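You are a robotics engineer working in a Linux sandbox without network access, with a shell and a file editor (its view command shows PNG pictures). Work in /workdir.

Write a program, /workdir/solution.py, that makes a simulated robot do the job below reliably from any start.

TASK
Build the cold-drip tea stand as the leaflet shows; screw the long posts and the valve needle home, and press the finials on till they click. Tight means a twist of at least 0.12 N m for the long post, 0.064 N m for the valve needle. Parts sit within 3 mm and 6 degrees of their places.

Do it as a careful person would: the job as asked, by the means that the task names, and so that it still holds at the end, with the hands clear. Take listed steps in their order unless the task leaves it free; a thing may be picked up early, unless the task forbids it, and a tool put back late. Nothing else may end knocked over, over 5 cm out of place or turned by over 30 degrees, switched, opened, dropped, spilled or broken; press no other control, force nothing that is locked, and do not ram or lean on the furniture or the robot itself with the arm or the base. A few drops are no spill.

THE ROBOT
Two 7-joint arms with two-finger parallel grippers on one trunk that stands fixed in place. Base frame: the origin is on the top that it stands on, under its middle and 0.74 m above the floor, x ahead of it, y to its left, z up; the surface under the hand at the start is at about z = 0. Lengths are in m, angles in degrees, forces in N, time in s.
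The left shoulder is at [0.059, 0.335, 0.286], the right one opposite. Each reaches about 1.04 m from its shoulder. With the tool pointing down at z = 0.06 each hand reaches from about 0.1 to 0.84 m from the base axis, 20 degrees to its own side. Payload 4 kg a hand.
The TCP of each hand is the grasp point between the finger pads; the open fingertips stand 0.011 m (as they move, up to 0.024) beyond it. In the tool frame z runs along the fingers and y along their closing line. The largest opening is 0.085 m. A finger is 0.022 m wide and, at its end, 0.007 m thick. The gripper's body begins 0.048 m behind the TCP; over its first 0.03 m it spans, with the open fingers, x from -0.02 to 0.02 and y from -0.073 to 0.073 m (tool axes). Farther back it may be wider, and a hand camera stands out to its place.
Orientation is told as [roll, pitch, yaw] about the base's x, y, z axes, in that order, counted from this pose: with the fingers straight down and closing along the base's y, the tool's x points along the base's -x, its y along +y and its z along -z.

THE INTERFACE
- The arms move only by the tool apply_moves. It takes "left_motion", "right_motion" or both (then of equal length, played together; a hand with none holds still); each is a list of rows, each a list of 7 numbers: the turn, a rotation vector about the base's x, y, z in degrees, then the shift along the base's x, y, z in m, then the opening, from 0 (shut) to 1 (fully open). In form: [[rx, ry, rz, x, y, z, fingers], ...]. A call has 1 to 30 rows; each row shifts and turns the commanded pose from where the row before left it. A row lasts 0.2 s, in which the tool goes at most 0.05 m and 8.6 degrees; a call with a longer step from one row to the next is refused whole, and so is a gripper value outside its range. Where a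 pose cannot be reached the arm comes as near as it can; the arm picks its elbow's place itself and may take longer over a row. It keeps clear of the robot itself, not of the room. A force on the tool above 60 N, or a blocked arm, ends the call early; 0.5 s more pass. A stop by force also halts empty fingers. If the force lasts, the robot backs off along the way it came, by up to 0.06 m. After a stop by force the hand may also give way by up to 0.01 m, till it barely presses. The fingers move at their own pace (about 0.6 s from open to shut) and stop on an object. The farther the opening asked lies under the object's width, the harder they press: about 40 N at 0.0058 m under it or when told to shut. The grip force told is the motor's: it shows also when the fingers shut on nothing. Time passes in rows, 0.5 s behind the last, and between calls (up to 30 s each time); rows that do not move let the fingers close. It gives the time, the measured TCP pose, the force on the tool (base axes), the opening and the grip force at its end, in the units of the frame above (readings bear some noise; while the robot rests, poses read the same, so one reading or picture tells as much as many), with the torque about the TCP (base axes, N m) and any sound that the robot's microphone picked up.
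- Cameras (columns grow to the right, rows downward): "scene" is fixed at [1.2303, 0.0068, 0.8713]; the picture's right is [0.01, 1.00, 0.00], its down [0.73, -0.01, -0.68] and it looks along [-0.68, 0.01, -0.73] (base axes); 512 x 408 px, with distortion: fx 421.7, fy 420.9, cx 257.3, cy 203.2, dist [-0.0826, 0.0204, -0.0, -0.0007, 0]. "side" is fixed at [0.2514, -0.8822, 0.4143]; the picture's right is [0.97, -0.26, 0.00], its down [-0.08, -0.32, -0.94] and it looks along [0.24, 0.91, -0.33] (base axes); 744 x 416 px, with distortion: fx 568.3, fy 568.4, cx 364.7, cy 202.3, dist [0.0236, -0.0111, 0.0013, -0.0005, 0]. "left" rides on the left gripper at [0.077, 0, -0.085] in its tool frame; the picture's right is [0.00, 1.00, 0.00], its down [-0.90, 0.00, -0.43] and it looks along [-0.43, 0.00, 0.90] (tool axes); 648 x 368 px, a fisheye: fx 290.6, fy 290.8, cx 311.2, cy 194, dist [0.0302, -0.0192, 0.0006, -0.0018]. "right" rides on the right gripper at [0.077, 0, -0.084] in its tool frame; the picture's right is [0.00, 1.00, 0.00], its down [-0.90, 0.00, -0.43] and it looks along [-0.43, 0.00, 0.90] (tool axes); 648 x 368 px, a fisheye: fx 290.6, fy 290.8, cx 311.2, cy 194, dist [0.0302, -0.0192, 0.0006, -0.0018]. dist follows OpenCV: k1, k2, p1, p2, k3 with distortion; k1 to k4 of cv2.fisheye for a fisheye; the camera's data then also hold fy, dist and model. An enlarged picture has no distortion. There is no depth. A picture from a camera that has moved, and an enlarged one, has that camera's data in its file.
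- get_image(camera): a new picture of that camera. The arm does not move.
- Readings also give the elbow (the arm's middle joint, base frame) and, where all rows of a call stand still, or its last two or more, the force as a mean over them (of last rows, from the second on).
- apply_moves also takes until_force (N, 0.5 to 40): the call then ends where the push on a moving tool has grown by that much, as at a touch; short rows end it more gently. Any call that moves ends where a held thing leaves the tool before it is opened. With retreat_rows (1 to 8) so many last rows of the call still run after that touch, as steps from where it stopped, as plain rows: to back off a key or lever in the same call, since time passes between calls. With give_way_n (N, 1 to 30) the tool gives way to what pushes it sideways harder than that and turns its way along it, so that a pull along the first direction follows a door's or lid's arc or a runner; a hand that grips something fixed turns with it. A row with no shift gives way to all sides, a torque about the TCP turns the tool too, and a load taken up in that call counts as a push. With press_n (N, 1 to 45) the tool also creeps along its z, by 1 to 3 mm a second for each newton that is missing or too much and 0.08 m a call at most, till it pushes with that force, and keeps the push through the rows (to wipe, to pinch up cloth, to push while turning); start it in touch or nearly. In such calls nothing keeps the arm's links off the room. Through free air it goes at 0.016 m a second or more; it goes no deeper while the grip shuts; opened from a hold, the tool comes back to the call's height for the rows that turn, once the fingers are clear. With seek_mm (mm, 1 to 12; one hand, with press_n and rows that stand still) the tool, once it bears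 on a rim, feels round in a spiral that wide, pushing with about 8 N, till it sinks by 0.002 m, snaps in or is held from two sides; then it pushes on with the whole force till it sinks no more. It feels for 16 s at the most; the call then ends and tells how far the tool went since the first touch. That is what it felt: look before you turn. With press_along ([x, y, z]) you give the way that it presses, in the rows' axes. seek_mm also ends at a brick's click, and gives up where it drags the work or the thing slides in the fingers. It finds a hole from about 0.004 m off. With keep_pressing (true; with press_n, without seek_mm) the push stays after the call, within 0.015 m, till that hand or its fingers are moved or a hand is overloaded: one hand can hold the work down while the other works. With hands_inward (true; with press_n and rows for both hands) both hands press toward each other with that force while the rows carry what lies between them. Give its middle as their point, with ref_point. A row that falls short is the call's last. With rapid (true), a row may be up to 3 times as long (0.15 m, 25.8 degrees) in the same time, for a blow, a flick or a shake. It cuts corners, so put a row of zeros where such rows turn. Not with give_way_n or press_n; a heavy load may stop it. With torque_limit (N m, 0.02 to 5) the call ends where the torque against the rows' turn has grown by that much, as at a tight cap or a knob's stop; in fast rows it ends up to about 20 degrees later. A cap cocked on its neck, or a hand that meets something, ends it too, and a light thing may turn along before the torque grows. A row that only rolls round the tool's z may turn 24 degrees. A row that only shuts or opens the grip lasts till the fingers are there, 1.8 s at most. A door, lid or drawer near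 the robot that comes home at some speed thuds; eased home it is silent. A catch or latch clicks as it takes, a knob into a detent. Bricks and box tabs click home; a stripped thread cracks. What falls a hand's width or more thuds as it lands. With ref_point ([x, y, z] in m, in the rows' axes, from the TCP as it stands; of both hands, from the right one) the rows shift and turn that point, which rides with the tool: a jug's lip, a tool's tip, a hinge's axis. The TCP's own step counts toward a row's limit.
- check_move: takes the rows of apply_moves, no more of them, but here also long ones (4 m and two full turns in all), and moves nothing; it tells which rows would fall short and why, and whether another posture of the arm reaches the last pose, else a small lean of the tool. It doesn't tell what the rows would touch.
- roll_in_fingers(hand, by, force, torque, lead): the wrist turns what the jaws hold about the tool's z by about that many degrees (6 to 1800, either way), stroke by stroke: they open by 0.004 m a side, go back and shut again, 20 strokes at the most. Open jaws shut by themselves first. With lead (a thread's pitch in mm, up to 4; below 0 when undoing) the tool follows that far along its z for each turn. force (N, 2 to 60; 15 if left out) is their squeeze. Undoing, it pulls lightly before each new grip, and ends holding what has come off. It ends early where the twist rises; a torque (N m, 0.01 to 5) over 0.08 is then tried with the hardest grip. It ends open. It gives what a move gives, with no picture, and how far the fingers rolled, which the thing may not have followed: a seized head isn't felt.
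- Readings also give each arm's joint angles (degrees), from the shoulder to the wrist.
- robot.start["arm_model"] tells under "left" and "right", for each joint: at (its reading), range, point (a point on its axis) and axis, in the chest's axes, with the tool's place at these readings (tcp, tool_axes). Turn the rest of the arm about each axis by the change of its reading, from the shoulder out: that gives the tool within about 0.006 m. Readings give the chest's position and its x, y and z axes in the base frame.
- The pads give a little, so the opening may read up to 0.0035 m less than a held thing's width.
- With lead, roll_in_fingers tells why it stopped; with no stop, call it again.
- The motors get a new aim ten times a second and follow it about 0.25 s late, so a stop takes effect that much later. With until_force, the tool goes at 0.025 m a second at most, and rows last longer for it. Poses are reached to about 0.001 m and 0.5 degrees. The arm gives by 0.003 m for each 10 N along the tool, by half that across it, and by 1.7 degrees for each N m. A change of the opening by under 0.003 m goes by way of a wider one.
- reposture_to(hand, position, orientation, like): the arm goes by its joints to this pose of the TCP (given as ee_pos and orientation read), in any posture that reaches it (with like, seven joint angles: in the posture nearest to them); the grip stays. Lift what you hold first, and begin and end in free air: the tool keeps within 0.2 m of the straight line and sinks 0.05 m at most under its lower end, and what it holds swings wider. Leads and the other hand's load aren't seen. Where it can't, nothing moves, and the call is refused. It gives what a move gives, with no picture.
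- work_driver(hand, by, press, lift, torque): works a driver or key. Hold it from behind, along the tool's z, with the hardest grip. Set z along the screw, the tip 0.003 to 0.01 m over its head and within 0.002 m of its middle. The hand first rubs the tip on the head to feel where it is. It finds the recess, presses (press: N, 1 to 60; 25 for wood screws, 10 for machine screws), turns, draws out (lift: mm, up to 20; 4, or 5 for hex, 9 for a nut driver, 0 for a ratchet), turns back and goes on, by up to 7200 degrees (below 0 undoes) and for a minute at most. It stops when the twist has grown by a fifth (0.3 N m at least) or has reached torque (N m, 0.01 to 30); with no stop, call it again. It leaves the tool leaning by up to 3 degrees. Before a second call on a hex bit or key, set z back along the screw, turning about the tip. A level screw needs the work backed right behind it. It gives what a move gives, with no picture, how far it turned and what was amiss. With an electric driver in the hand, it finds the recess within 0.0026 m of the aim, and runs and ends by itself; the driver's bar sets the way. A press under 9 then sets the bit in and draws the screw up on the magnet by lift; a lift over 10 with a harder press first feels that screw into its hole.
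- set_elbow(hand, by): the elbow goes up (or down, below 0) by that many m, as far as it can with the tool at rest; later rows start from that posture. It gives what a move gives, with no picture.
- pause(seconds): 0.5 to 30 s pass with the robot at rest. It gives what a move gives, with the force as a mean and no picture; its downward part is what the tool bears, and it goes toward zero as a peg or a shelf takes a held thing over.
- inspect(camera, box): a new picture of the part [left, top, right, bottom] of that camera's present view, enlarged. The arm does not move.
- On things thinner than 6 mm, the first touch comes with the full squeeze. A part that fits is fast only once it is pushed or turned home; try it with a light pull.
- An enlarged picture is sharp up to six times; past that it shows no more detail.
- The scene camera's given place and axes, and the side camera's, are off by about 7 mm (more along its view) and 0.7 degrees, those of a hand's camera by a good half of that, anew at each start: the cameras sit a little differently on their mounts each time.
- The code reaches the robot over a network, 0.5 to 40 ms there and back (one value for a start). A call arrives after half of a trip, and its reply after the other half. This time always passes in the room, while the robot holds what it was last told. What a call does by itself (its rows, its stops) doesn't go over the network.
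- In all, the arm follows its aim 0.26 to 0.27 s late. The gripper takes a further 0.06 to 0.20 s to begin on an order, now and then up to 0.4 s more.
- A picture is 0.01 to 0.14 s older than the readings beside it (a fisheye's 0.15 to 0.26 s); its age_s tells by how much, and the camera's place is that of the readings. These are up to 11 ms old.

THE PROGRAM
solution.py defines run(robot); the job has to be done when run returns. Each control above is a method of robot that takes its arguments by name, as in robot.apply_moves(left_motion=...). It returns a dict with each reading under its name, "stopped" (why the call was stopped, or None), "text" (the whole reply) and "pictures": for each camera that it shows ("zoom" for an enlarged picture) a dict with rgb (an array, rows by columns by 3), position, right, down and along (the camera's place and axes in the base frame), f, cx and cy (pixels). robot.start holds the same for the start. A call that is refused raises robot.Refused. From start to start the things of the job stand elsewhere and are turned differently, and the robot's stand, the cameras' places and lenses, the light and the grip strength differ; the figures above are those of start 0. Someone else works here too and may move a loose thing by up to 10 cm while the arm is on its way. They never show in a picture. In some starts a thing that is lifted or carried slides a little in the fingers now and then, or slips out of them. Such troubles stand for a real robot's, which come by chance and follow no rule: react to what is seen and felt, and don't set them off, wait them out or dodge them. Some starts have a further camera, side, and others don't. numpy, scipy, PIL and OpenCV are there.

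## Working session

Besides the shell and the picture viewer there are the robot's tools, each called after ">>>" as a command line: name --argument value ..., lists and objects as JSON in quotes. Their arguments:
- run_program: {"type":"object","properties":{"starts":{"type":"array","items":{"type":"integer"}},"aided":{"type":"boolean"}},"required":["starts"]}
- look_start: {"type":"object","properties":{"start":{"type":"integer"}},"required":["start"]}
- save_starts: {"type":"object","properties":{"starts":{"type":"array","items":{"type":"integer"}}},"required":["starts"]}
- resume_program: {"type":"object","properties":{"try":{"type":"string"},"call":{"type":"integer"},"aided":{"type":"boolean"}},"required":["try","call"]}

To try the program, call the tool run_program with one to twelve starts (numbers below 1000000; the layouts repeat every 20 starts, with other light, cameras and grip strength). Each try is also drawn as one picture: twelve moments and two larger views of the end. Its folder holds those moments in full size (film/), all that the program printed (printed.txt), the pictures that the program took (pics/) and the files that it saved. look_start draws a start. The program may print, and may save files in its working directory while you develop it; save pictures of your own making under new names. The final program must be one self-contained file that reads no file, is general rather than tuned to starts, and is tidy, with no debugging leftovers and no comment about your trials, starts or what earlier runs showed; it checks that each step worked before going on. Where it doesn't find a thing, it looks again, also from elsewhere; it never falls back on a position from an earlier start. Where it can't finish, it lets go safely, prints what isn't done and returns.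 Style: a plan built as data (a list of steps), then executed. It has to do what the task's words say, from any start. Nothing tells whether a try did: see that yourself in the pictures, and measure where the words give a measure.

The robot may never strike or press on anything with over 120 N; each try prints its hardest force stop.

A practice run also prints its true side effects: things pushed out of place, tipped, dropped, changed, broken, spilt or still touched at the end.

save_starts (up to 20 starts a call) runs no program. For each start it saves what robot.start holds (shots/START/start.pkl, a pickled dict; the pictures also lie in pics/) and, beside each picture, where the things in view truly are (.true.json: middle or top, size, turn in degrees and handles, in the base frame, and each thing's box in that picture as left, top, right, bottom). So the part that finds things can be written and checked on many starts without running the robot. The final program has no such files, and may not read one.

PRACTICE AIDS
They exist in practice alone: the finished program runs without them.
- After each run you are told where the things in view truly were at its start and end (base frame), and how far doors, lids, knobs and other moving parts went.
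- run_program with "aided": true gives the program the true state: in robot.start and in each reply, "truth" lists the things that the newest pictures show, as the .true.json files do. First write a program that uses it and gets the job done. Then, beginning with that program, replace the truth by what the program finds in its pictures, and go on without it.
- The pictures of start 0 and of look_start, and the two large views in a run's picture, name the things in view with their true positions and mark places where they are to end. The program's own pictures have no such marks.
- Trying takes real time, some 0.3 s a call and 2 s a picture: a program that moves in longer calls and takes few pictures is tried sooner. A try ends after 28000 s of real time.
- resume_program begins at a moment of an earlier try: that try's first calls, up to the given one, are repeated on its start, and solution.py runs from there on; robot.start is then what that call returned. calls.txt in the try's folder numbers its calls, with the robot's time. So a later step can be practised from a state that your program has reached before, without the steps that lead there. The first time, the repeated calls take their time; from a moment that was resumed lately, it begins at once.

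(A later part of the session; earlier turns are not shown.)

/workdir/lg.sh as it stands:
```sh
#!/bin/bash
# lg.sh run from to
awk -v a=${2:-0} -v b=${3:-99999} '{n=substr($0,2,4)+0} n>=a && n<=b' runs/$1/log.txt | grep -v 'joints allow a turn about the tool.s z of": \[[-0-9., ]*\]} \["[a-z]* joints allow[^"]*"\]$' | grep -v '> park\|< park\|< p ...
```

```bash
cd /workdir && cat src/m2_parts.py | head -0; cat src/m2b_hand.py src/m5_arm.py
```

```text
# ---------------------------------------------------------------- the hand

DOWN = pose(np.diag([-1.0, 1.0, -1.0]))
WIDEST = 0.085
PAD_HALF_WIDTH = 0.011
PALM = 0.043


def fingertip(width):
    """How far the fingertips stand beyond the TCP at this opening."""
    return np.sqrt(0.05715 ** 2 - (width / 2 - 0.005) ** 2) - 0.0321


def finger_ends(width):
    """The corners of the fingers' ends in the tool's frame."""
    return np.array([(x, side * (width / 2 + y), fingertip(width)) for x in (-PAD_HALF_WIDTH, PAD_HALF_WIDTH)
                     for y in (0, 7 * MM) for side in (-1, 1)])


def hand_blocks(width):
    """Convex blocks (corner lists, tool frame) that make up the hand: two fingers first, then the rest."""
    y, tip, shut = width / 2 / MM, fingertip(width) / MM, 1 - width / WIDEST

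    def prism(low, high, outline, side=1):
        return np.array([(x, side * b, c) for x in (low, high) for b, c in outline]) * MM

    def box(low, high, half, top, bottom):
        return prism(low, high, [(-half, top), (half, top), (half, bottom), (-half, bottom)])

    def barrel(radius, top, bottom):
        return np.array([(radius * np.cos(a), radius * np.sin(a), z)
                         for a in np.arange(12) * np.pi / 6 for z in (top, bottom)]) * MM

    finger = [(y, tip), (y + 7, tip), (y + 14, tip - 30), (y, tip - 38)]
    knuckle = [(y, tip - 38), (y + 14, tip - 30), (y + 32, tip - 47), (y + 32, tip - 56), (y + 2, tip - 50)]
    link = [(y + 2, tip - 46), (y + 32, tip - 52), (70 - 7 * shut, -90 + 24 * shut), (30, -92), (8, -76)]
    return [*(prism(-half, half, outline, side) for half, outline in ((11, finger), (14, knuckle), (19.5, link))
              for side in (-1, 1)),
            box(-22, 22, 20, -50, -90), box(-37, 37, 38, -70, -100), barrel(39, -85, -230), barrel(50, -230, -355),
            box(35, 90, 22, -83, -125), box(35, 82, 46, -122, -158), box(-59, -30, 16, -68, -112)]


@cache
def hand_cloud(millimetres):
    """Balls (x, y, z, radius) over the hand's surface at this opening."""
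    balls = []
    for k, block in enumerate(hand_blocks(millimetres * MM)):
        spacing, radius = np.array((4, 0) if k < 2 else (9, 2) if k < 7 else (30, 8) if k == 9 else (16, 5)) * MM
        shares = np.array([(i, j, 16 - i - j) for i in range(17) for j in range(17 - i)]) / 16
        faces = (shares @ block[ConvexHull(block).simplices]).reshape(-1, 3)
        points = thinned(np.concatenate([block, faces]), spacing)
        balls.append(np.c_[points, np.full(len(points), radius)])
    return np.concatenate(balls)


def tool_cloud(width, shape=None, held=None):
    """Balls over the hand and over a part that it holds at the pose held (in the tool's frame)."""
    hand = hand_cloud(round(width / MM))
    if shape is None:
        return hand
    points = apply(held, shape.hull)
    return np.concatenate([hand, np.c_[points, np.zeros(len(points))]])


# ---------------------------------------------------------------- arms

FELL_SHORT = "it fell short"


class Kinematics:
    """One arm's joints, to foresee how it follows a path of its tool."""

    UPPER_ARM, FOREARM, HAND = 0.42, 0.315, 0.3095
    EASY_RANGE = np.radians([(-165, 165), (-20, 115), (-110, 110), (6, 141), (-120, 120), (12, 114), (-163, 163)])

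    def __init__(self, start, hand):
        model = start["arm_model"][hand]
        chest = pose(np.array(start["chest axes"]).T, start["chest position"])
        self.zero = np.radians(model["at"])
        self.points = apply(chest, model["point"])
        self.shoulder = self.points[1]
        self.axes = unit(np.array(model["axis"]) @ chest[:3, :3].T)
        self.tool = chest @ pose(Rotation.from_matrix(np.array(model["tool_axes"]).T).as_matrix(), model["tcp"])
        self.twists = np.zeros((7, 4, 4))
        self.twists[:, :3, :3] = np.cross(np.eye(3), self.axes[:, None])
        self.twists[:, :3, 3] = np.cross(self.points, self.axes)
        self.squares = self.twists @ self.twists

    def forward(self, joints):
        """The tool's pose, and a point on and the direction of each joint's axis."""
        q = (joints - self.zero)[:, None, None]
        links = np.eye(4) + np.sin(q) * self.twists + (1 - np.cos(q)) * self.squares
        for k in range(1, 7):
            links[k] = links[k - 1] @ links[k]
        points = np.einsum("kij,kj->ki", links[:, :3, :3], self.points) + links[:, :3, 3]
        return links[6] @ self.tool, points, np.einsum("kij,kj->ki", links[:, :3, :3], self.axes)

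    def step(self, joints, goal):
        """The least change of the joints towards goal, and how far off the tool was."""
        tool, points, axes = self.forward(joints)
        spin = goal[:3, :3] @ tool[:3, :3].T
        error = np.r_[goal[:3, 3] - tool[:3, 3], 0.15 * (spin - spin.T)[[2, 0, 1], [1, 2, 0]]]
        slopes = np.c_[np.cross(axes, tool[:3, 3] - points), 0.3 * axes].T
        return slopes.T @ np.linalg.solve(slopes @ slopes.T + 1e-4 * np.eye(6), error), np.linalg.norm(error)

    def trace(self, joints, path):
        """The joints at each pose of the path, or None if the arm would not get through."""
        low = np.minimum(self.EASY_RANGE[:, 0], joints - 0.02)
        high = np.maximum(self.EASY_RANGE[:, 1], joints + 0.02)
        postures = []
        for goal in path:
            for _ in range(4):
                change, error = self.step(joints, goal)
                joints = joints + change
                if error < 0.01:
                    break
            if error > 0.01 or np.any(joints < low) or np.any(joints > high):
                return None
            postures.append(joints)
        return postures

    def bones(self, joints):
        """Points along the arm's middle line, from the upper arm to the wrist."""
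        chain = self.forward(joints)[1][2:6]
        return np.concatenate([np.linspace(a, b, 4)[1:] for a, b in itertools.pairwise(chain)])

    def strain(self, tool):
        """How hard it is for the arm to hold its tool so; infinite where it cannot."""
        to_wrist = tool[:3, 3] - self.HAND * tool[:3, 2] - self.shoulder
        span = np.linalg.norm(to_wrist)
        if not 0.26 < span < 0.727:
            return np.inf
        out = to_wrist / span
        along = (self.UPPER_ARM ** 2 - self.FOREARM ** 2 + span ** 2) / (2 * span)
        elbow = along * out + np.sqrt(self.UPPER_ARM ** 2 - along ** 2) * unit(UP - out[2] * out)
        forearm, way = unit(to_wrist - elbow), tool[:3, 2]
        bend = angle(forearm, way)
        roll = angle(way - forearm * (way @ forearm), forearm * (elbow @ forearm) - elbow)
        spin = angle(tool[:3, 0], forearm - way * (way @ forearm))
        if not 14 < bend < 114 or roll > 115:
            return np.inf
        return (span + 25 * max(span - 0.68, 0.3 - span, 0) + max(bend - 104, 28 - bend, 0) / 8
                + max(roll - 60, 0) / 40 + max(spin - 125, 0) / 25)


class Arm:
    """One arm with its hand and camera; tool is the pose that it measures, aim the one it has with nothing pushing."""

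    HOME_JOINTS = np.radians([-17, 16, 0, 72, 0, 92, 0])
    GIVE = 0.35 * MM  # how far the aim lies beyond the tool for each newton of a push

    def __init__(self, robot, hand):
        self.robot, self.hand = robot, hand
        self.side = 1 if hand == "left" else -1
        self.model, self.camera, self.lens = Kinematics(robot.start, hand), Camera(), robot.start["pictures"][hand]
        self.read(robot.start)
        self.aim, self.opening = self.tool, WIDEST
        self.lens_pose = inverse(self.tool) @ camera_pose(self.lens)
        self.load = self.held = self.gripped_at = None
        self.clicked = False
        self.home = self.model.forward(self.HOME_JOINTS)[0]

    def call(self, control, **arguments):
        try:
            reply = getattr(self.robot, control)(**arguments)
        except self.robot.Refused as refusal:
            raise Trouble(f"the robot refused a call ({refusal})") from None
        self.clicked |= any(sound in str(reply.get("heard")) for sound in ("snap", "click"))
        return reply

    def read(self, reply):
        def reading(name):
            return reply[f"{self.hand}_{name}"]

        axes = Rotation.from_euler("xyz", reading("orientation"), degrees=True).as_matrix()
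        self.tool = pose(axes, reading("ee_pos")) @ DOWN
        self.joints = np.radians(reading("joint angles"))
        self.width, self.force = reading("grip_width"), np.array(reading("force"))

    @property
    def azimuth(self):
        return heading(self.aim @ DOWN)

    @property
    def roll(self):
        """How far the wrist is rolled about the tool's z from the middle of its range, in degrees."""
        return np.degrees(self.joints[6]) * np.sign(self.model.axes[6] @ self.model.tool[:3, 2])

    def cloud(self):
        return tool_cloud(self.width, self.load.shape, self.held) if self.load else tool_cloud(self.opening)

    def is_home(self):
        return distance(self.aim, self.home) < 5 * MM

    def motion(self, path):
        """The rows for a path, as the argument of apply_moves or check_move."""
        opening = min(self.opening / WIDEST, 1)
        return {f"{self.hand}_motion": [np.r_[turn_between(a, b), b[:3, 3] - a[:3, 3], opening].tolist()
                                        for a, b in itertools.pairwise([self.aim, *path])]}

    def can_follow(self, path):
        """Asks the robot whether it reaches every pose of the path."""
        every = len(path) // 29 + 1
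        reply = self.call("check_move", **self.motion([*path[every - 1:-1:every], path[-1]]))
        return "fall short" not in reply["text"]

    def follow(self, path, **options):
        """Moves through the poses, one a row; returns why the robot stopped early, or None."""
        for first in range(0, len(path), 30):
            stopped = self.play(path[first:first + 30], **options)
            astray = distance(self.tool, self.aim) > 0.011 or np.linalg.norm(turn_between(self.tool, self.aim)) > 3
            if astray and not stopped and "press_n" not in options:
                stopped = self.play(glide(self.aim, self.tool)[:30]) or FELL_SHORT
                self.aim = self.tool
            if stopped:
                return stopped
        return None

    def play(self, path, **options):
        """The same for a path that takes one call."""
        reply = self.call("apply_moves", **self.motion(path), **options)
        self.read(reply)
        stopped = reply["stopped"]
        if stopped and "on the row's line" in stopped:
            self.aim = min(glide_through([self.aim, *path], 0.4 * MM), key=lambda p: distance(p, self.tool))
        elif stopped:
            self.aim = self.tool
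        elif "press_n" in options:
            self.aim = moved(path[-1], UP * (self.tool[2, 3] - path[-1][2, 3] - self.GIVE * self.force[2]))
        else:
            self.aim = path[-1]
        if self.load and (self.width < 4 * MM or "left the tool" in str(stopped)):
            self.load.lose()
            self.load = None
            raise Trouble("it slipped out of the fingers")
        return stopped

    def travel(self, path, **options):
        """Follows a path through free air, and comes to rest."""
        stopped = self.follow([*path, path[-1]], **options)
        if stopped == FELL_SHORT and distance(self.tool, path[-1]) < 0.07:
            stopped = self.follow(glide(self.aim, path[-1], 0.02))
        if stopped and (stopped != FELL_SHORT or distance(self.tool, path[-1]) > 0.015):
            raise Trouble(f"the {self.hand} arm did not get through ({stopped})")

    def rise_to(self, height):
        """Goes straight up to that height, or as far as the arm reaches."""
        path = glide(self.aim, moved(self.aim, UP * max(height - self.aim[2, 3], 0)), 0.01)
        while len(path) > 3 and self.model.trace(self.joints, path) is None:
            path.pop()
        if height > self.aim[2, 3]:
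            self.travel(path)

    def creep(self, *goals, force=4.0, step=0.005):
        """Goes slowly through the goals till it feels a push; returns whether it did."""
        return bool(self.follow(glide_through([self.aim, *goals], step), until_force=force))

    def home_in(self, first, *goals, **options):
        """The same, making up at the first goal for most of what the tool is off its aim."""
        if self.creep(first):
            return True
        self.aim = moved(self.aim, 0.6 * (self.tool - self.aim)[:3, 3])
        return self.creep(*goals, **options)

    def centre_load(self, point):
        """Nudges the load sideways till its foot is over the point, as far as it yields."""
        for _ in range(3):
            offset = (point - (self.tool @ self.held)[:3, 3]) * [1, 1, 0]
            if np.linalg.norm(offset) < 0.7 * MM or self.creep(moved(self.aim, 0.8 * offset), force=2.5):
                break

    def press(self, force, **options):
        """Pushes straight down with that force; returns why the robot stopped, or None."""
        return self.follow([self.aim] * 5, press_n=force, press_along=[0, 0, -1], **options)

    def twist(self, degrees, pace, force, torque):
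        """Pushes along the tool and turns it clockwise; returns how far, and whether the torque was reached."""
        start = self.tool
        path = [self.aim @ turn("z", max(a, 0)) for a in np.arange(-3 * pace, degrees + 0.1, pace)[:30]]
        stopped = self.follow(path, press_n=force, torque_limit=torque)
        return (heading(inverse(start) @ self.tool) + 60) % 360 - 60, "torque grew" in str(stopped)

    def grip(self, part):
        """Shuts the fingers; returns whether they hold the part, else opens them again."""
        opening, self.opening = self.opening, 0.0
        self.follow([self.aim] * 2)
        if abs(self.width - part.width + MM) < 4 * MM:
            self.load, self.gripped_at = part, self.tool
        else:
            self.let_go(opening)
        return self.load is part

    def let_go(self, opening=None):
        """Opens the fingers, and eases any downward push of the arm."""
        self.load, self.opening = None, opening or min(self.width + 0.012, WIDEST)
        self.follow([moved(self.aim, UP * (self.tool - self.aim)[2, 3])] * 2)
        self.aim = self.tool

    def unwind(self):
        """From home or from high up, goes by the joints to the home posture, in the middle of their ranges."""
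        if np.abs(self.joints - self.HOME_JOINTS).max() > np.radians(20):
            angles = Rotation.from_matrix((self.home @ DOWN)[:3, :3]).as_euler("xyz", degrees=True)
            self.read(self.call("reposture_to", hand=self.hand, position=self.home[:3, 3].tolist(),
                                orientation=angles.tolist(), like=np.degrees(self.HOME_JOINTS).tolist()))
            self.aim = self.tool

    def look(self, point, radius):
        """An enlarged picture of what lies within radius of the point."""
        seen = apply(inverse(self.tool @ self.lens_pose), point)
        focal, size = self.lens["f"], np.array(self.lens["rgb"].shape[1::-1])
        half = np.clip(focal * np.arctan(radius / np.linalg.norm(seen)), 60, 200)
        centre = unit(seen[:2]) * np.radians(angle(seen, UP)) * focal + [self.lens["cx"], self.lens["cy"]]
        centre = np.clip(centre, [half, 30], size - [half, 30])
        extent = np.minimum(half, np.minimum(centre, size - centre))
        reply = self.call("inspect", camera=self.hand, box=np.r_[centre - extent, centre + extent].tolist())
        picture = dict(reply["pictures"]["zoom"], position=(self.tool @ self.lens_pose)[:3, 3])
        return View(picture, self.camera, self.tool, self.width)
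```

```bash
cd /workdir && cat src/m6_ways.py src/m7_cell.py
```

```text
# ---------------------------------------------------------------- ways and grasps

STANDOFF = 0.065
CRUISE = 0.15
ARM_RADIUS = 0.055


def cheapest(options, *surcharges):
    """Yields the options, given as (cost, option), by rising cost; surcharges are worked out only as needed."""
    heap = sorted((cost, k, 0, option) for k, (cost, option) in enumerate(options) if cost < np.inf)
    while heap:
        cost, k, stage, option = heapq.heappop(heap)
        if stage == len(surcharges):
            yield cost, option
            continue
        cost += surcharges[stage](option)
        if cost < np.inf:
            heapq.heappush(heap, (cost, k, stage + 1, option))


def column(foot, height, step=0.02):
    """Poses from height above foot down to it."""
    return [moved(foot, UP * z) for z in np.linspace(height, 0, int(height / step) + 2)]


def ways(start, goal, cruise):
    """Paths from start to goal that rise, cross over and come down, the plainest first."""
    a, b = start[:3, 3], goal[:3, 3]
    swing = unit(np.cross(start[:3, 2], goal[:3, 2])) * np.radians(angle(start[:3, 2], goal[:3, 2]))
    twist = heading(inverse(nudged(start, np.r_[0, 0, 0, swing])) @ goal)
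    across, near = unit(np.cross(UP, b - a)), np.linalg.norm((b - a)[:2]) < 0.08
    levels = [0.0] * int(near) + [cruise] + [z for z in (0.24, 0.3, 0.36, 0.42, 0.48) if z > cruise + 0.02] + [0.0]
    bends = [(0, 1, 0), (0.35, 1, 0), (0, 0.65, 0), (0.35, 0.65, 0), (0.3, 0.7, 0.15), (0.3, 0.7, -0.15)]
    for level, (first, last, aside), spin in itertools.product(levels, bends, (twist, twist - 360 * np.sign(twist))):
        vias = [(np.maximum(a + s * (b - a), [-np.inf, -np.inf, level]) + aside * across, s) for s in (first, last)]
        path, degrees = [], abs(spin) + np.degrees(np.linalg.norm(swing))
        for (p, s), (q, t) in itertools.pairwise([(a, 0), *vias, (b, 1)]):
            count = int(np.ceil(max(np.linalg.norm(q - p) / 0.04, degrees * (t - s) / 8) - 1e-6))
            for share in np.linspace(0, 1, count + 1)[bool(not path):] if count else ():
                done = s + share * (t - s)
                path.append(nudged(start @ turn("z", spin * done), np.r_[p + share * (q - p) - a, swing * done]))
        yield spin, path or [goal]


def sidesteps(start):
    """Poses near start, from which there may be a way out of a tight spot."""
    return [moved(start, turn("z", way)[:3, 0] * reach + UP * 0.01) for reach in (0.05, 0.12)
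            for way in range(0, 360, 45)]


class Room:
    """The things that an arm has to keep clear of; it may come nearer to them by slack."""

    FAR = 0.02

    def __init__(self, things, slack=0.0):
        self.things, self.slack = things, slack
        corners = [apply(thing.pose, thing.shape.hull) for thing in things]
        self.low = np.array([c.min(0) - t.margin for c, t in zip(corners, things)]) - 1.5 * self.FAR
        self.high = np.array([c.max(0) + t.margin for c, t in zip(corners, things)]) + 1.5 * self.FAR

    def gaps(self, points, radii, extra=0.0):
        """Yields each thing near the balls, and how much room is left between them and it."""
        points, radii = points.reshape(-1, 3), np.broadcast_to(radii, points.shape[:-1]).ravel()
        low, high = self.low - extra, self.high + extra
        for k in np.flatnonzero(np.all((low < points.max(0)) & (high > points.min(0)), 1)):
            thing, near = self.things[k], np.flatnonzero(points[:, 2] < high[k, 2])
            near = near[np.all((points[near] > low[k]) & (points[near] < high[k]), 1)]
            if len(near):
                gaps = thing.shape.gap(apply(inverse(thing.pose), points[near])) - radii[near]
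                yield thing, gaps.min() - thing.margin + self.slack

    def clearance(self, poses, cloud):
        return [gap for _, gap in self.gaps(np.array([apply(p, cloud[:, :3]) for p in poses]), cloud[:, 3])]

    def crowding(self, poses, cloud):
        """A cost that grows as the cloud, at these poses, comes near to things; infinite if it meets one."""
        gaps = np.array(self.clearance(poses, cloud))
        return np.inf if np.any(gaps < 0) else np.sum(np.maximum(1 - gaps / 0.015, 0) ** 2)

    def route(self, model, joints, start, goal, cloud, then=(), accept=None):
        """A free path to goal from which the arm can go on through the poses then, and its last joints."""
        cruise = CRUISE - min(np.min(cloud[:, :3] @ p[2, :3]) for p in (start, goal))
        ends = [min(self.clearance([p], cloud), default=self.FAR) - 2 * MM for p in (start, goal)]
        grazed = [thing for thing, gap in self.gaps(model.bones(joints), ARM_RADIUS, extra=0.04) if gap < 0]
        stuck = Counter()
        for spin, path in ways(start, goal, cruise):
            if stuck[spin] > 7:
                continue
            postures = model.trace(joints, [*path, *then])
            if postures is None:
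                stuck[spin] += 1
            elif (self.hand_passes([start, *path], cloud, ends) and self.arm_passes(model, postures, grazed)
                  and (not accept or accept([*path, *then]))):
                return path, postures[-1]
        return None

    def hand_passes(self, path, cloud, ends):
        """Whether the cloud keeps a safe gap all along; near the ends the gap there is enough."""
        points = np.array([apply(p, cloud[:, :3]) for p in path])
        points = np.concatenate([points, (points[1:] + points[:-1]) / 2])
        safe = 0.015
        for end, gap in zip((points[0], points[len(path) - 1]), ends):
            safe = np.minimum(safe, gap + 0.2 * np.linalg.norm(points - end, axis=2))
        return all(gap > 0 for _, gap in self.gaps(points, cloud[:, 3] + safe))

    def arm_passes(self, model, postures, grazed):
        """Whether the arm keeps clear of all things but those that it is near to already."""
        bones = np.array([model.bones(joints) for joints in postures[::2] + postures[-1:]])
        return all(gap > 0 or thing in grazed for thing, gap in self.gaps(bones, ARM_RADIUS, extra=0.04))


@dataclass
class Grasp:
    """A way to take a part: its pose (spun to suit), its pose in the tool's frame, and the fingers' opening."""
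    place: np.ndarray
    held: np.ndarray
    opening: float
    tilt: float
    from_home: bool = False  # whether the arm has to set out from home

    @property
    def tool(self):
        return self.place @ inverse(self.held)


@cache
def pad_places(name, tilt, up):
    """For a hand that leans by tilt from the part's axis: its axes, the places of its TCP that hold, and how well.

    up is the direction in the part's frame that points up as it is put down.
    """
    width, low, high, lowest = np.array(GRIPS[name]) * MM
    tip, axes, hull = fingertip(width), (turn("y", tilt) @ DOWN)[:3, :3], SHAPES[name].hull
    tcp = np.insert(cells((-0.012, low - 0.02), (0.0121, high + 0.03), 0.0005).reshape(-1, 2)[::3], 1, 0, 1)
    tcp -= (tip - 0.008) * axes[:, 2]
    on_pad = (UP * np.linspace(low, high, 24)[:, None] - tcp[:, None]) @ axes
    touching = (np.abs(on_pad[..., 0]) < PAD_HALF_WIDTH - 2 * MM) & (np.abs(on_pad[..., 2] - tip + 0.016) < 0.016)
    contact, share = touching.mean(1) * (high - low), touching / (touching.sum(1, keepdims=True) + 1e-6)
    floor = lowest if up[2] > 0.9 else np.min(hull @ up) + 2 * MM
    fits = ((contact > min(4 * MM, 0.6 * (high - low)))
            & (np.min(hull @ axes[:, 2]) - tcp @ axes[:, 2] > -PALM)
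            & (tcp @ up + np.min(finger_ends(width) @ axes.T @ up) > floor))
    merit = (np.minimum(contact / min(0.028, high - low), 1)
             - np.sum(share * (25 * np.abs(on_pad[..., 0]) + 0.3 * (on_pad[..., 2] > tip - 3 * MM)), 1))
    return pose(axes), tcp[fits], merit[fits]


def grasps(part, tilts, up, table):
    """Yields (cost, Grasp) for hands that lean by the tilts from the part's axis, from all sides."""
    width, low, high, _ = np.array(GRIPS[part.name]) * MM
    level = np.degrees(np.arctan2(part.pose[2, 1], part.pose[2, 0]))
    spins = (0, 180) if part.name == "shelf" else level + np.arange(0, 360, 15)
    ends = (1, -1) if high - low > 0.05 and part.tilt > 30 else (1,)
    for tilt in tilts:
        axes, tcp, merit = pad_places(part.name, tilt, tuple(np.round(up, 3)))
        for spin, spare in itertools.product(spins, (0.018, 0.01)):
            place, opening = part.pose @ turn("z", spin), min(width + spare, WIDEST)
            tool = place @ axes
            lean = angle(tool[:3, 2], -UP)
            if lean > 58 or not len(tcp):
                continue
            tips = np.concatenate([finger_ends(width), finger_ends(opening)]) @ tool[:3, :3].T
            tips = apply(place, tcp)[:, None] + tips
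            clear = np.all(tips[..., 2] > MAT_TOP * (table.inset(tips[..., :2]) > -3 * MM) + 1.5 * MM, 1)
            for end in ends if clear.any() else ():
                best = np.where(clear, merit + end * tcp[:, 2], -np.inf).argmax()
                cost = (lean + abs(tilt)) / 35 + 2 * (1 - merit[best]) + 2 * abs(tool[2, 1])
                yield (cost + 0.7 * (spare < 0.015) + 0.5 * (end < 0),
                       Grasp(place, inverse(moved(axes, tcp[best])), opening, tilt))


def viewpoints(arm, target, azimuth, reach, side, slant=0):
    """Yields (cost, tool pose) from which the camera sees the target from about that far, that side and aslant."""
    outward = unit((target - arm.model.shoulder) * [1, 1, 0])
    for lean, spin, extra in itertools.product((0, 15, -15, 30, 45), (0, 25, -25, 50, -50), (0, 0.06, 0.15)):
        axes = turn(np.cross(outward, UP), lean) @ turn("z", azimuth + side + spin) @ DOWN @ turn("y", -slant)
        tool = shift(*target) @ axes @ shift(-0.04, 0, 0.085 - reach - extra)
        yield abs(lean) / 20 + abs(spin) / 30 + extra * 12 + arm.model.strain(tool), tool


# ---------------------------------------------------------------- the work place

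SEARCH_ORDER = ("plinth", "shelf", "dripper", "spreader", "needle", "coaster", "long post", "beaker", "lid",
                "short post", "strainer", "tank", "finial")
FAR_STATIONS = ((0.4, -90), (0.29, 0), (0.31, 90))
NEAR_STATIONS = ((0.17, 90), (0.17, 0), (0.17, -90))
STUDY_STATIONS = ((0.2, 0), (0.21, 70, 25), (0.21, 170, 25))
ABOVE_ALL = 0.46


class Bench:
    """What is known of the work place, and how the arms get about in it and look at it."""

    def __init__(self, robot):
        self.arms = [Arm(robot, hand) for hand in HANDS]
        self.table = self.leaflet = None
        self.loose, self.built, self.kept_free = [], [], []
        self.fixtures = [Thing("mast", np.eye(4)),
                         *(Thing("pillar", shift(*arm.model.shoulder[:2])) for arm in self.arms)]

    def things(self):
        """All that is known to stand on the table."""
        carried = [arm.load for arm in self.arms]
        return [t for t in (self.leaflet, *self.loose, *self.built, *self.fixtures)
                if t and t.score and t not in carried]

    def near(self, part, reach):
        """The loose parts within reach of the part, which is the first of them."""
        gaps = {thing: np.linalg.norm(thing.middle - part.middle) for thing in self.loose if thing.score}
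        return sorted((thing for thing in gaps if gaps[thing] < reach), key=gaps.get)

    def room(self, arm, without=None, others_home=True, slack=0.0):
        """What the arm has to keep clear of."""
        things = [t for t in self.things() if t is not without] + (self.table.things if self.table else [])
        for other in self.arms:
            if other is not arm:
                joints = other.HOME_JOINTS if others_home else other.joints
                hand = apply(other.model.forward(joints)[0], thinned(hand_cloud(85)[:, :3], 0.07))
                things += [Thing("joint", shift(*p), margin=0.01) for p in (*other.model.bones(joints), *hand)]
        return Room(things, slack)

    def move(self, arm, goal, then=()):
        """Takes the arm to goal by a free way, if there is one from which it can go on through the poses then."""
        room = self.room(arm, others_home=False)
        route = room.route(arm.model, arm.joints, arm.aim, goal, arm.cloud(), then, arm.can_follow)
        if route:
            arm.travel(route[0])
        return bool(route)

    def park(self, arm):
        """Takes the arm home, where it is clear of the work; out of a tight spot by a step aside or from above."""
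        room, cloud = self.room(arm, others_home=False), arm.cloud()

        def goes_home():
            return any(self.move(arm, arm.home @ turn("z", spin)) for spin in (0, 90, -90, 180))

        def goes_by(aside):
            first = room.route(arm.model, arm.joints, arm.aim, aside, cloud)
            onward = first and room.route(arm.model, first[1], aside, arm.home, cloud)
            return onward and self.move(arm, aside) and goes_home()

        if not (arm.is_home() or goes_home() or any(goes_by(aside) for aside in sidesteps(arm.aim))):
            arm.creep(moved(arm.aim, UP * max(ABOVE_ALL - arm.aim[2, 3], 0)))
            if not goes_home() and arm.tool[2, 3] < ABOVE_ALL - 0.02:
                raise Trouble(f"the {arm.hand} arm finds no way home")
        arm.unwind()

    def make_way_for(self, arm):
        for other in self.arms:
            if other is not arm:
                self.park(other)

    def view(self, arm, target, radius, tools):
        """A picture of the target from the best of the tool's poses, or None if the arm gets to none."""
        room, cloud = self.room(arm), arm.cloud() + [0, 0, 0, 0.015]
        options = cheapest(tools, lambda tool: room.crowding([tool], cloud))
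        for _, tool in itertools.islice(options, 12):
            self.make_way_for(arm)
            if self.move(arm, tool):
                return arm.look(target, radius)
        return None

    def views(self, arm, target, radius, stations, azimuth):
        """Pictures of the target from those of the stations (distance, turn, slant) that the arm gets to."""
        views = (self.view(arm, target, radius, viewpoints(arm, target, azimuth, *station)) for station in stations)
        return [view for view in views if view]

    def overview(self, round_):
        """Pictures of the whole work area, taken from other places in each round."""
        views = []
        for arm in sorted(self.arms, key=Arm.is_home):
            arm.opening = WIDEST if arm.aim[2, 3] > 0.3 else arm.opening
            azimuth, y = ((180, 0.18), (20, 0.12), (100, 0.26))[round_]
            for x in (0.2, 0.46, 0.72):
                views += self.views(arm, np.array([x, y * arm.side, 0]), 1.0, [(0.445, 0)], azimuth * arm.side)
        return views

    def get_bearings(self, names):
        """Finds the mat, the leaflet and the plinth, calibrates the hands' cameras on it, and finds the parts."""
        for arm in self.arms:
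            arm.rise_to(0.37)
        views = []
        for round_ in range(3):
            views += self.overview(round_)
            for arm in self.arms:
                arm.camera.mat_colour = mat_colour([view for view in views if view.camera is arm.camera])
            self.table, self.leaflet = Table(views), find_leaflet(views)
            place, score = self.search(views, *WORK_AREA, step=0.006).find("plinth", reach=0.02)
            plinth = Thing("plinth", place)
            if self.leaflet and score > 0.15 and all(self.calibrate_on(arm, plinth, FAR_STATIONS) for arm in self.arms):
                break
        else:
            raise Trouble("the plinth or the leaflet is not to be seen")
        for view in views:
            view.mask_hand()
        self.table, self.leaflet = Table(views), find_leaflet(views) or self.leaflet
        self.loose = [plinth, *(Thing(name, score=0.0) for name in names if name != "plinth")]
        self.take_stock(views)
        for part in self.loose:
            part.known = part.score > SURE and part.stands_plainly
            if part.score:
                self.table.account_for(part)
            if part.known and part.name == "needle":
                self.fixtures.append(Thing("holder", standing(part.pose[:3, 3])))

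    def calibrate_on(self, arm, plinth, stations):
        """Learns how the arm's camera sits on its mount; returns whether it saw the plinth well enough."""
        views = self.views(arm, plinth.pose[:3, 3], 0.14, stations, heading(arm.home @ DOWN))
        if len(views) < 2:
            return False
        place = calibrate(arm.camera, views, best_shift(plinth.shape, views[:1], plinth.pose, np.eye(3), 0.02))
        if place is not None:
            plinth.pose = place
        return place is not None

    def search(self, views, low, high, step=0.004, known=()):
        """A search of that region, which leaves out the leaflet, the stand and the known things."""
        search = Search(views, self.table, low, high, step, [(t.shape, t.pose) for t in self.built])
        for thing in filter(None, (self.leaflet, *self.built, *known)):
            search.claim(thing)
        return search

    def take_stock(self, views=()):
        """Finds the loose parts that are lost or were moved, looking from more and more places."""
        views = list(views)
        for round_ in range(3):
            if round_ or not views:
                views += self.overview(round_)
            lost = [part for part in self.loose
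                    if round_ == 2 or part.score <= SURE or colour_fit(part.shape, views, part.pose) < 0.15]
            search = self.search(views, *WORK_AREA, known=[part for part in self.loose if part not in lost])
            search.assign(sorted(lost, key=lambda part: SEARCH_ORDER.index(part.name)), 0.5 * SURE)
            for part in lost:
                if 0 < part.score <= (SURE if part.tilt < 6 else PLAIN):
                    self.study(part)
            if all(part.score for part in self.loose):
                return

    def study(self, part):
        """Looks at a part closely from three sides to tell how it lies, or that it is gone."""
        views = []
        for arm in sorted(self.arms, key=lambda arm: np.linalg.norm(arm.model.shoulder - part.middle)
                          + 0.3 * arm.is_home()):
            if len(views) < 2:
                views += self.views(arm, part.middle, part.shape.reach + 0.04, STUDY_STATIONS, arm.azimuth)
        others = [thing for thing in self.loose if thing is not part and thing.score > SURE]
        spot, half = part.middle[:2], max(0.04, part.shape.reach)
        part.lose()
        if views:
            place, score = self.search(views, spot - half, spot + half, 0.002, others).study(part.name)
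            if score > SURE:
                part.pose, part.score, part.known = place, score, True

    def confirm(self, arm, part):
        """Measures a part's place from just above it; returns whether it is there."""
        view = arm.look(part.middle, part.shape.reach + 0.02)
        screens = [(t.shape, t.pose) for t in self.things()
                   if t is not part and t.name in GRIPS and np.linalg.norm(t.middle - part.middle) < 0.2]
        give = 0 if part.tilt < 1 else 3
        place = best_shift(part.shape, [view], part.pose, np.eye(3), 0.008, screens)
        fit = fit_pose(part.shape, [view], place, [2, 2, 0.3, give, give, 2], screens=screens,
                       spreads=(2, 1.5, 1, 0.6, 0.4))
        part.known = certainty(part.shape, [view], fit) > SURE
        if part.known:
            part.pose = fit.place
        return part.known

    def candidates(self, name):
        """The loose parts of that kind of which it is clear how they lie."""
        parts = [part for part in self.loose if part.name == name]
        for last in (False, True):
            if not all(part.score for part in parts):
                self.take_stock()
            for part in parts:
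                if part.score and not any(twin.known for twin in parts):
                    self.study(part)
            known = [part for part in parts if part.known]
            if known and (last or all(part.score for part in parts)):
                return known
        raise Trouble("it is not to be seen")

    def free_spots(self, part, lie, suits=None):
        """Some places on the bare mat where the part could be set down with the axes lie: (cost, pose)."""
        lie = settled(part.shape, lie @ shift(*-part.shape.middle), MAT_TOP)
        room = Room([thing for thing in self.things() if thing is not part] + self.kept_free)
        body = apply(lie, part.shape.hull)
        cloud = np.c_[body, np.full(len(body), 0.018)]
        rim = cv2.convexHull(np.float32(body[:, :2]))
        under = cells(body.min(0)[:2] - 0.004, body.max(0)[:2] + 0.004, 0.003).reshape(-1, 2)
        under = at_height(under[[cv2.pointPolygonTest(rim, tuple(p), True) > -0.004 for p in under]], MAT_TOP + MM)

        def blocked(place):
            return 0 if np.all(self.table.is_bare(apply(place, under)[:, :2])) else np.inf

        spots = cells(*WORK_AREA, 0.015).reshape(-1, 2)
        spots = spots[self.table.inset(spots) > 0.02]
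        yaws = range(0, 360 if lie[2, 2] < 0.9 else 180 if part.name in OBLONG else 1, 15)
        options = [(8 * np.linalg.norm(spot - [0.42, 0]), standing([*spot, 0], yaw)) for spot in spots for yaw in yaws]
        found = []
        for cost, place in cheapest(options, blocked, lambda place: 2 * room.crowding([place], cloud)):
            fresh = all(distance(place, other) > 0.04 or angle(place[:3, 0], other[:3, 0]) > 25 for _, other in found)
            if fresh and (not suits or suits(place @ lie)):
                found.append((cost, place))
            if len(found) == (8 if len(yaws) == 1 else 20):
                break
        return [(cost, place @ lie) for cost, place in found]
```

```bash
cd /workdir && W=200 ./lg.sh 021_start207 72 125 | grep -E "apply|confirm|SAY" | cut -c1-200
```

```text
[ 73 130.9] apply L n18 d[ 236.7 -438.1 -282.3] -> [705.3 17.5 110.8] [ -0.1 5.1 157. ] w85.3 g0 F[-1. -0.2 -0.5] Tz0.02 
[ 74 130.9] fit confirm q0.80 d [-0.5 0.2 -0. ] rot [ 0. -0. -0.5]
[ 74 130.9] < confirm left plinth(701.8,19.2,10.0 h40.9)s1.00 = True
[ 75 132.8] apply L n6 d[ -0.5 0.2 -25. ] {'until_force': 4.0} -> [704.6 17.9 84.2] [ -0.1 5. 157. ] w85.3 g0 F[-0.4 -0.1 -0.2] Tz0.04 
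[ 76 134.9] apply L n8 d[ 2. -0.8 -39.8] {'until_force': 4.0} -> [706.5 17.8 44.6] [ -0.1 5.1 157. ] w85.3 g0 F[ 0. -0.7 0.6] Tz-0.06 
[ 77 136.7] apply L n2 d[0. 0. 0.] -> [707.9 15.4 50.6] [ 0.1 5.2 156.7] w0.4 g30 F[ 0.6 -2.6 5.6] Tz0.02 
[ 78 137.6] apply L n2 d[0. 0. 6.] -> [705.8 16.6 50.5] [ -0.3 4.8 156.7] w84.7 g0 F[ 0.4 -1.3 0.1] Tz0.00 
[ 79 139.6] apply L n7 d[ 0. 0. 59.1] -> [706.7 17.4 110.5] [ -0.4 4.9 156.7] w84.7 g0 F[ 0.3 -0.1 -0.5] Tz-0.04 
[ 79 139.6] SAY plinth: the fingers did not close on it
[ 81 140.8] apply L n3 d[-41.2 18.6 28.9] -> [666.9 36. 139.8] [ 0.2 0.3 156.6] w84.7 g0 F[-0.5 -0.2 -0.5] Tz-0.03 
[ 84 144.0] apply L n13 d[17.7 11.2 12. ] -> [683.5 47.1 151.3] [ 15.2 -19.5 -139. ] w84.7 g0 F[ 0.8 0.4 -0.1] Tz0.03 
[ 87 147.3] apply L n13 d[ 10.3 -12.9 3.2] -> [695.4 32.3 155.6] [ 0. -24.7 -58.1] w84.7 g0 F[0.3 0.1 0.6] Tz-0.01 
[ 90 153.9] apply L n22 d[ 16. -17.3 -44.1] -> [711.3 16.4 110.5] [ 0. 5.3 158.3] w84.7 g0 F[ 0.4 -0.7 0.1] Tz-0.01 
[ 91 153.9] fit confirm q0.89 d [ 0.2 -0.3 0.1] rot [ 0. -0. -0.2]
[ 91 153.9] < confirm left plinth(701.9,18.9,10.0 h40.8)s0.77 = True
[ 92 155.6] apply L n5 d[ -0.9 0.7 -24.9] {'until_force': 4.0} -> [711. 16.6 85.5] [ 0. 5.3 158.4] w84.7 g0 F[0.5 0.3 0.6] Tz0.01 
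[ 93 158.1] apply L n9 d[ -2. 0.2 -40.5] {'until_force': 4.0} -> [708.5 17.1 44.7] [ 0. 5.3 158.4] w84.7 g0 F[-0.8 -0.3 -0.3] Tz0.02 
[ 94 159.9] apply L n2 d[0. 0. 0.] -> [710.7 18. 50.8] [ -0.1 5.3 158.1] w0.1 g30 F[0.2 2.2 5.8] Tz0.00 
[ 95 161.3] apply L n2 d[0. 0. 6.1] -> [708.5 17. 51.8] [ 0.1 5.3 158.1] w85.3 g0 F[-0.5 0.7 0.5] Tz0.02 
[ 96 163.3] apply L n7 d[ 0. 0. 57.9] -> [709.8 16.7 109.6] [ 0.1 5.3 158.1] w85.3 g0 F[ 0. 0.1 -0.9] Tz-0.02 
[ 96 163.3] SAY plinth: the fingers did not close on it
[ 98 164.5] apply L n3 d[-44.6 17.5 28.9] -> [663.8 35.1 137.9] [ 0. 0.1 158.1] w85.3 g0 F[0. 0.2 0. ] Tz0.01 
[ 101 167.7] apply L n13 d[17.8 12.4 11.9] -> [682.1 46.7 150.6] [ 15.5 -20.3 -137.8] w85.3 g0 F[ 0.5 -0.9 -0.1] Tz-0.02 
[ 104 171.0] apply L n13 d[ 10.2 -13.4 3.3] -> [692.9 34.1 154.4] [ 0. -24.9 -56.8] w85.3 g0 F[-0.7 0. -0.3] Tz-0.02 
[ 107 177.6] apply L n22 d[ 16.9 -17.1 -44.2] -> [709.7 16.1 109.2] [ -0.2 5. 161.9] w85.3 g0 F[ 0.1 0.4 -0.3] Tz-0.03 
[ 108 177.6] fit confirm q0.90 d [-0.2 -0.2 0.2] rot [0. 0. 0.1]
[ 108 177.6] < confirm left plinth(702.1,18.6,10.0 h40.8)s0.78 = True
[ 109 179.2] apply L n5 d[ -0.2 0.8 -24.8] {'until_force': 4.0} -> [709.9 17.8 84.1] [ -0.2 5. 162. ] w85.3 g0 F[ 0.1 -0.2 1.2] Tz0.00 
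[ 110 181.4] apply L n8 d[ -0.7 -0.4 -39.6] {'until_force': 4.0} -> [708.9 17.6 45.4] [ -0.2 4.9 162. ] w85.3 g0 F[-0.2 0.4 0. ] Tz-0.01 
[ 111 183.3] apply L n2 d[0. 0. 0.] -> [708.3 16.1 46.2] [ 0. 5. 161.9] w66.3 g39 F[-2.6 -1.9 2. ] Tz0.03 
[ 112 189.6] apply L n29 d[-134.8 29.2 1.8] {'until_force': 15} -> [577.3 46.6 46.5] [ 0. 5.4 162.2] w66.3 g39 F[ 5.5 -1.4 -5.5] Tz-0.17 
[ 113 190.6] apply L n2 d[3.4 0.2 7.6] {'until_force': 4.0} -> [576.6 47.2 46.3] [ -0.1 5.4 162.3] w66.3 g40 F[2.9 1.4 0.2] Tz0.17 STOP  2 (left hand)
[ 114 192.1] apply L n2 d[ 0. 0. -1.] -> [574.3 45.7 46.1] [ 0.1 4.9 161.8] w78.3 g0 F[-0.7 0.4 0.2] Tz0.02 
[ 115 194.2] apply L n8 d[ 0. 0. 65.2] -> [574.9 46. 111.3] [ 0.1 4.9 161.8] w78.3 g0 F[ 0.6 -0.2 -0.2] Tz0.01 
[ 117 198.5] apply L n18 d[ 8.3 -34. -16.1] -> [583.2 11.8 96.4] [ -0.1 0. -73. ] w78.3 g0 F[0. 0.7 0.9] Tz-0.05 
[ 120 201.7] apply L n13 d[-49.9 26.6 0. ] -> [533.3 37.7 96.6] [ -0.1 -0.1 -163. ] w78.3 g0 F[ 0. 0.2 -0.4] Tz-0.01 
[ 123 204.9] apply L n13 d[26.6 49.9 0. ] -> [559.4 88.5 97.3] [ -0.3 -0.1 107.2] w78.3 g0 F[-0.1 0.1 -0.2] Tz-0.01 
```

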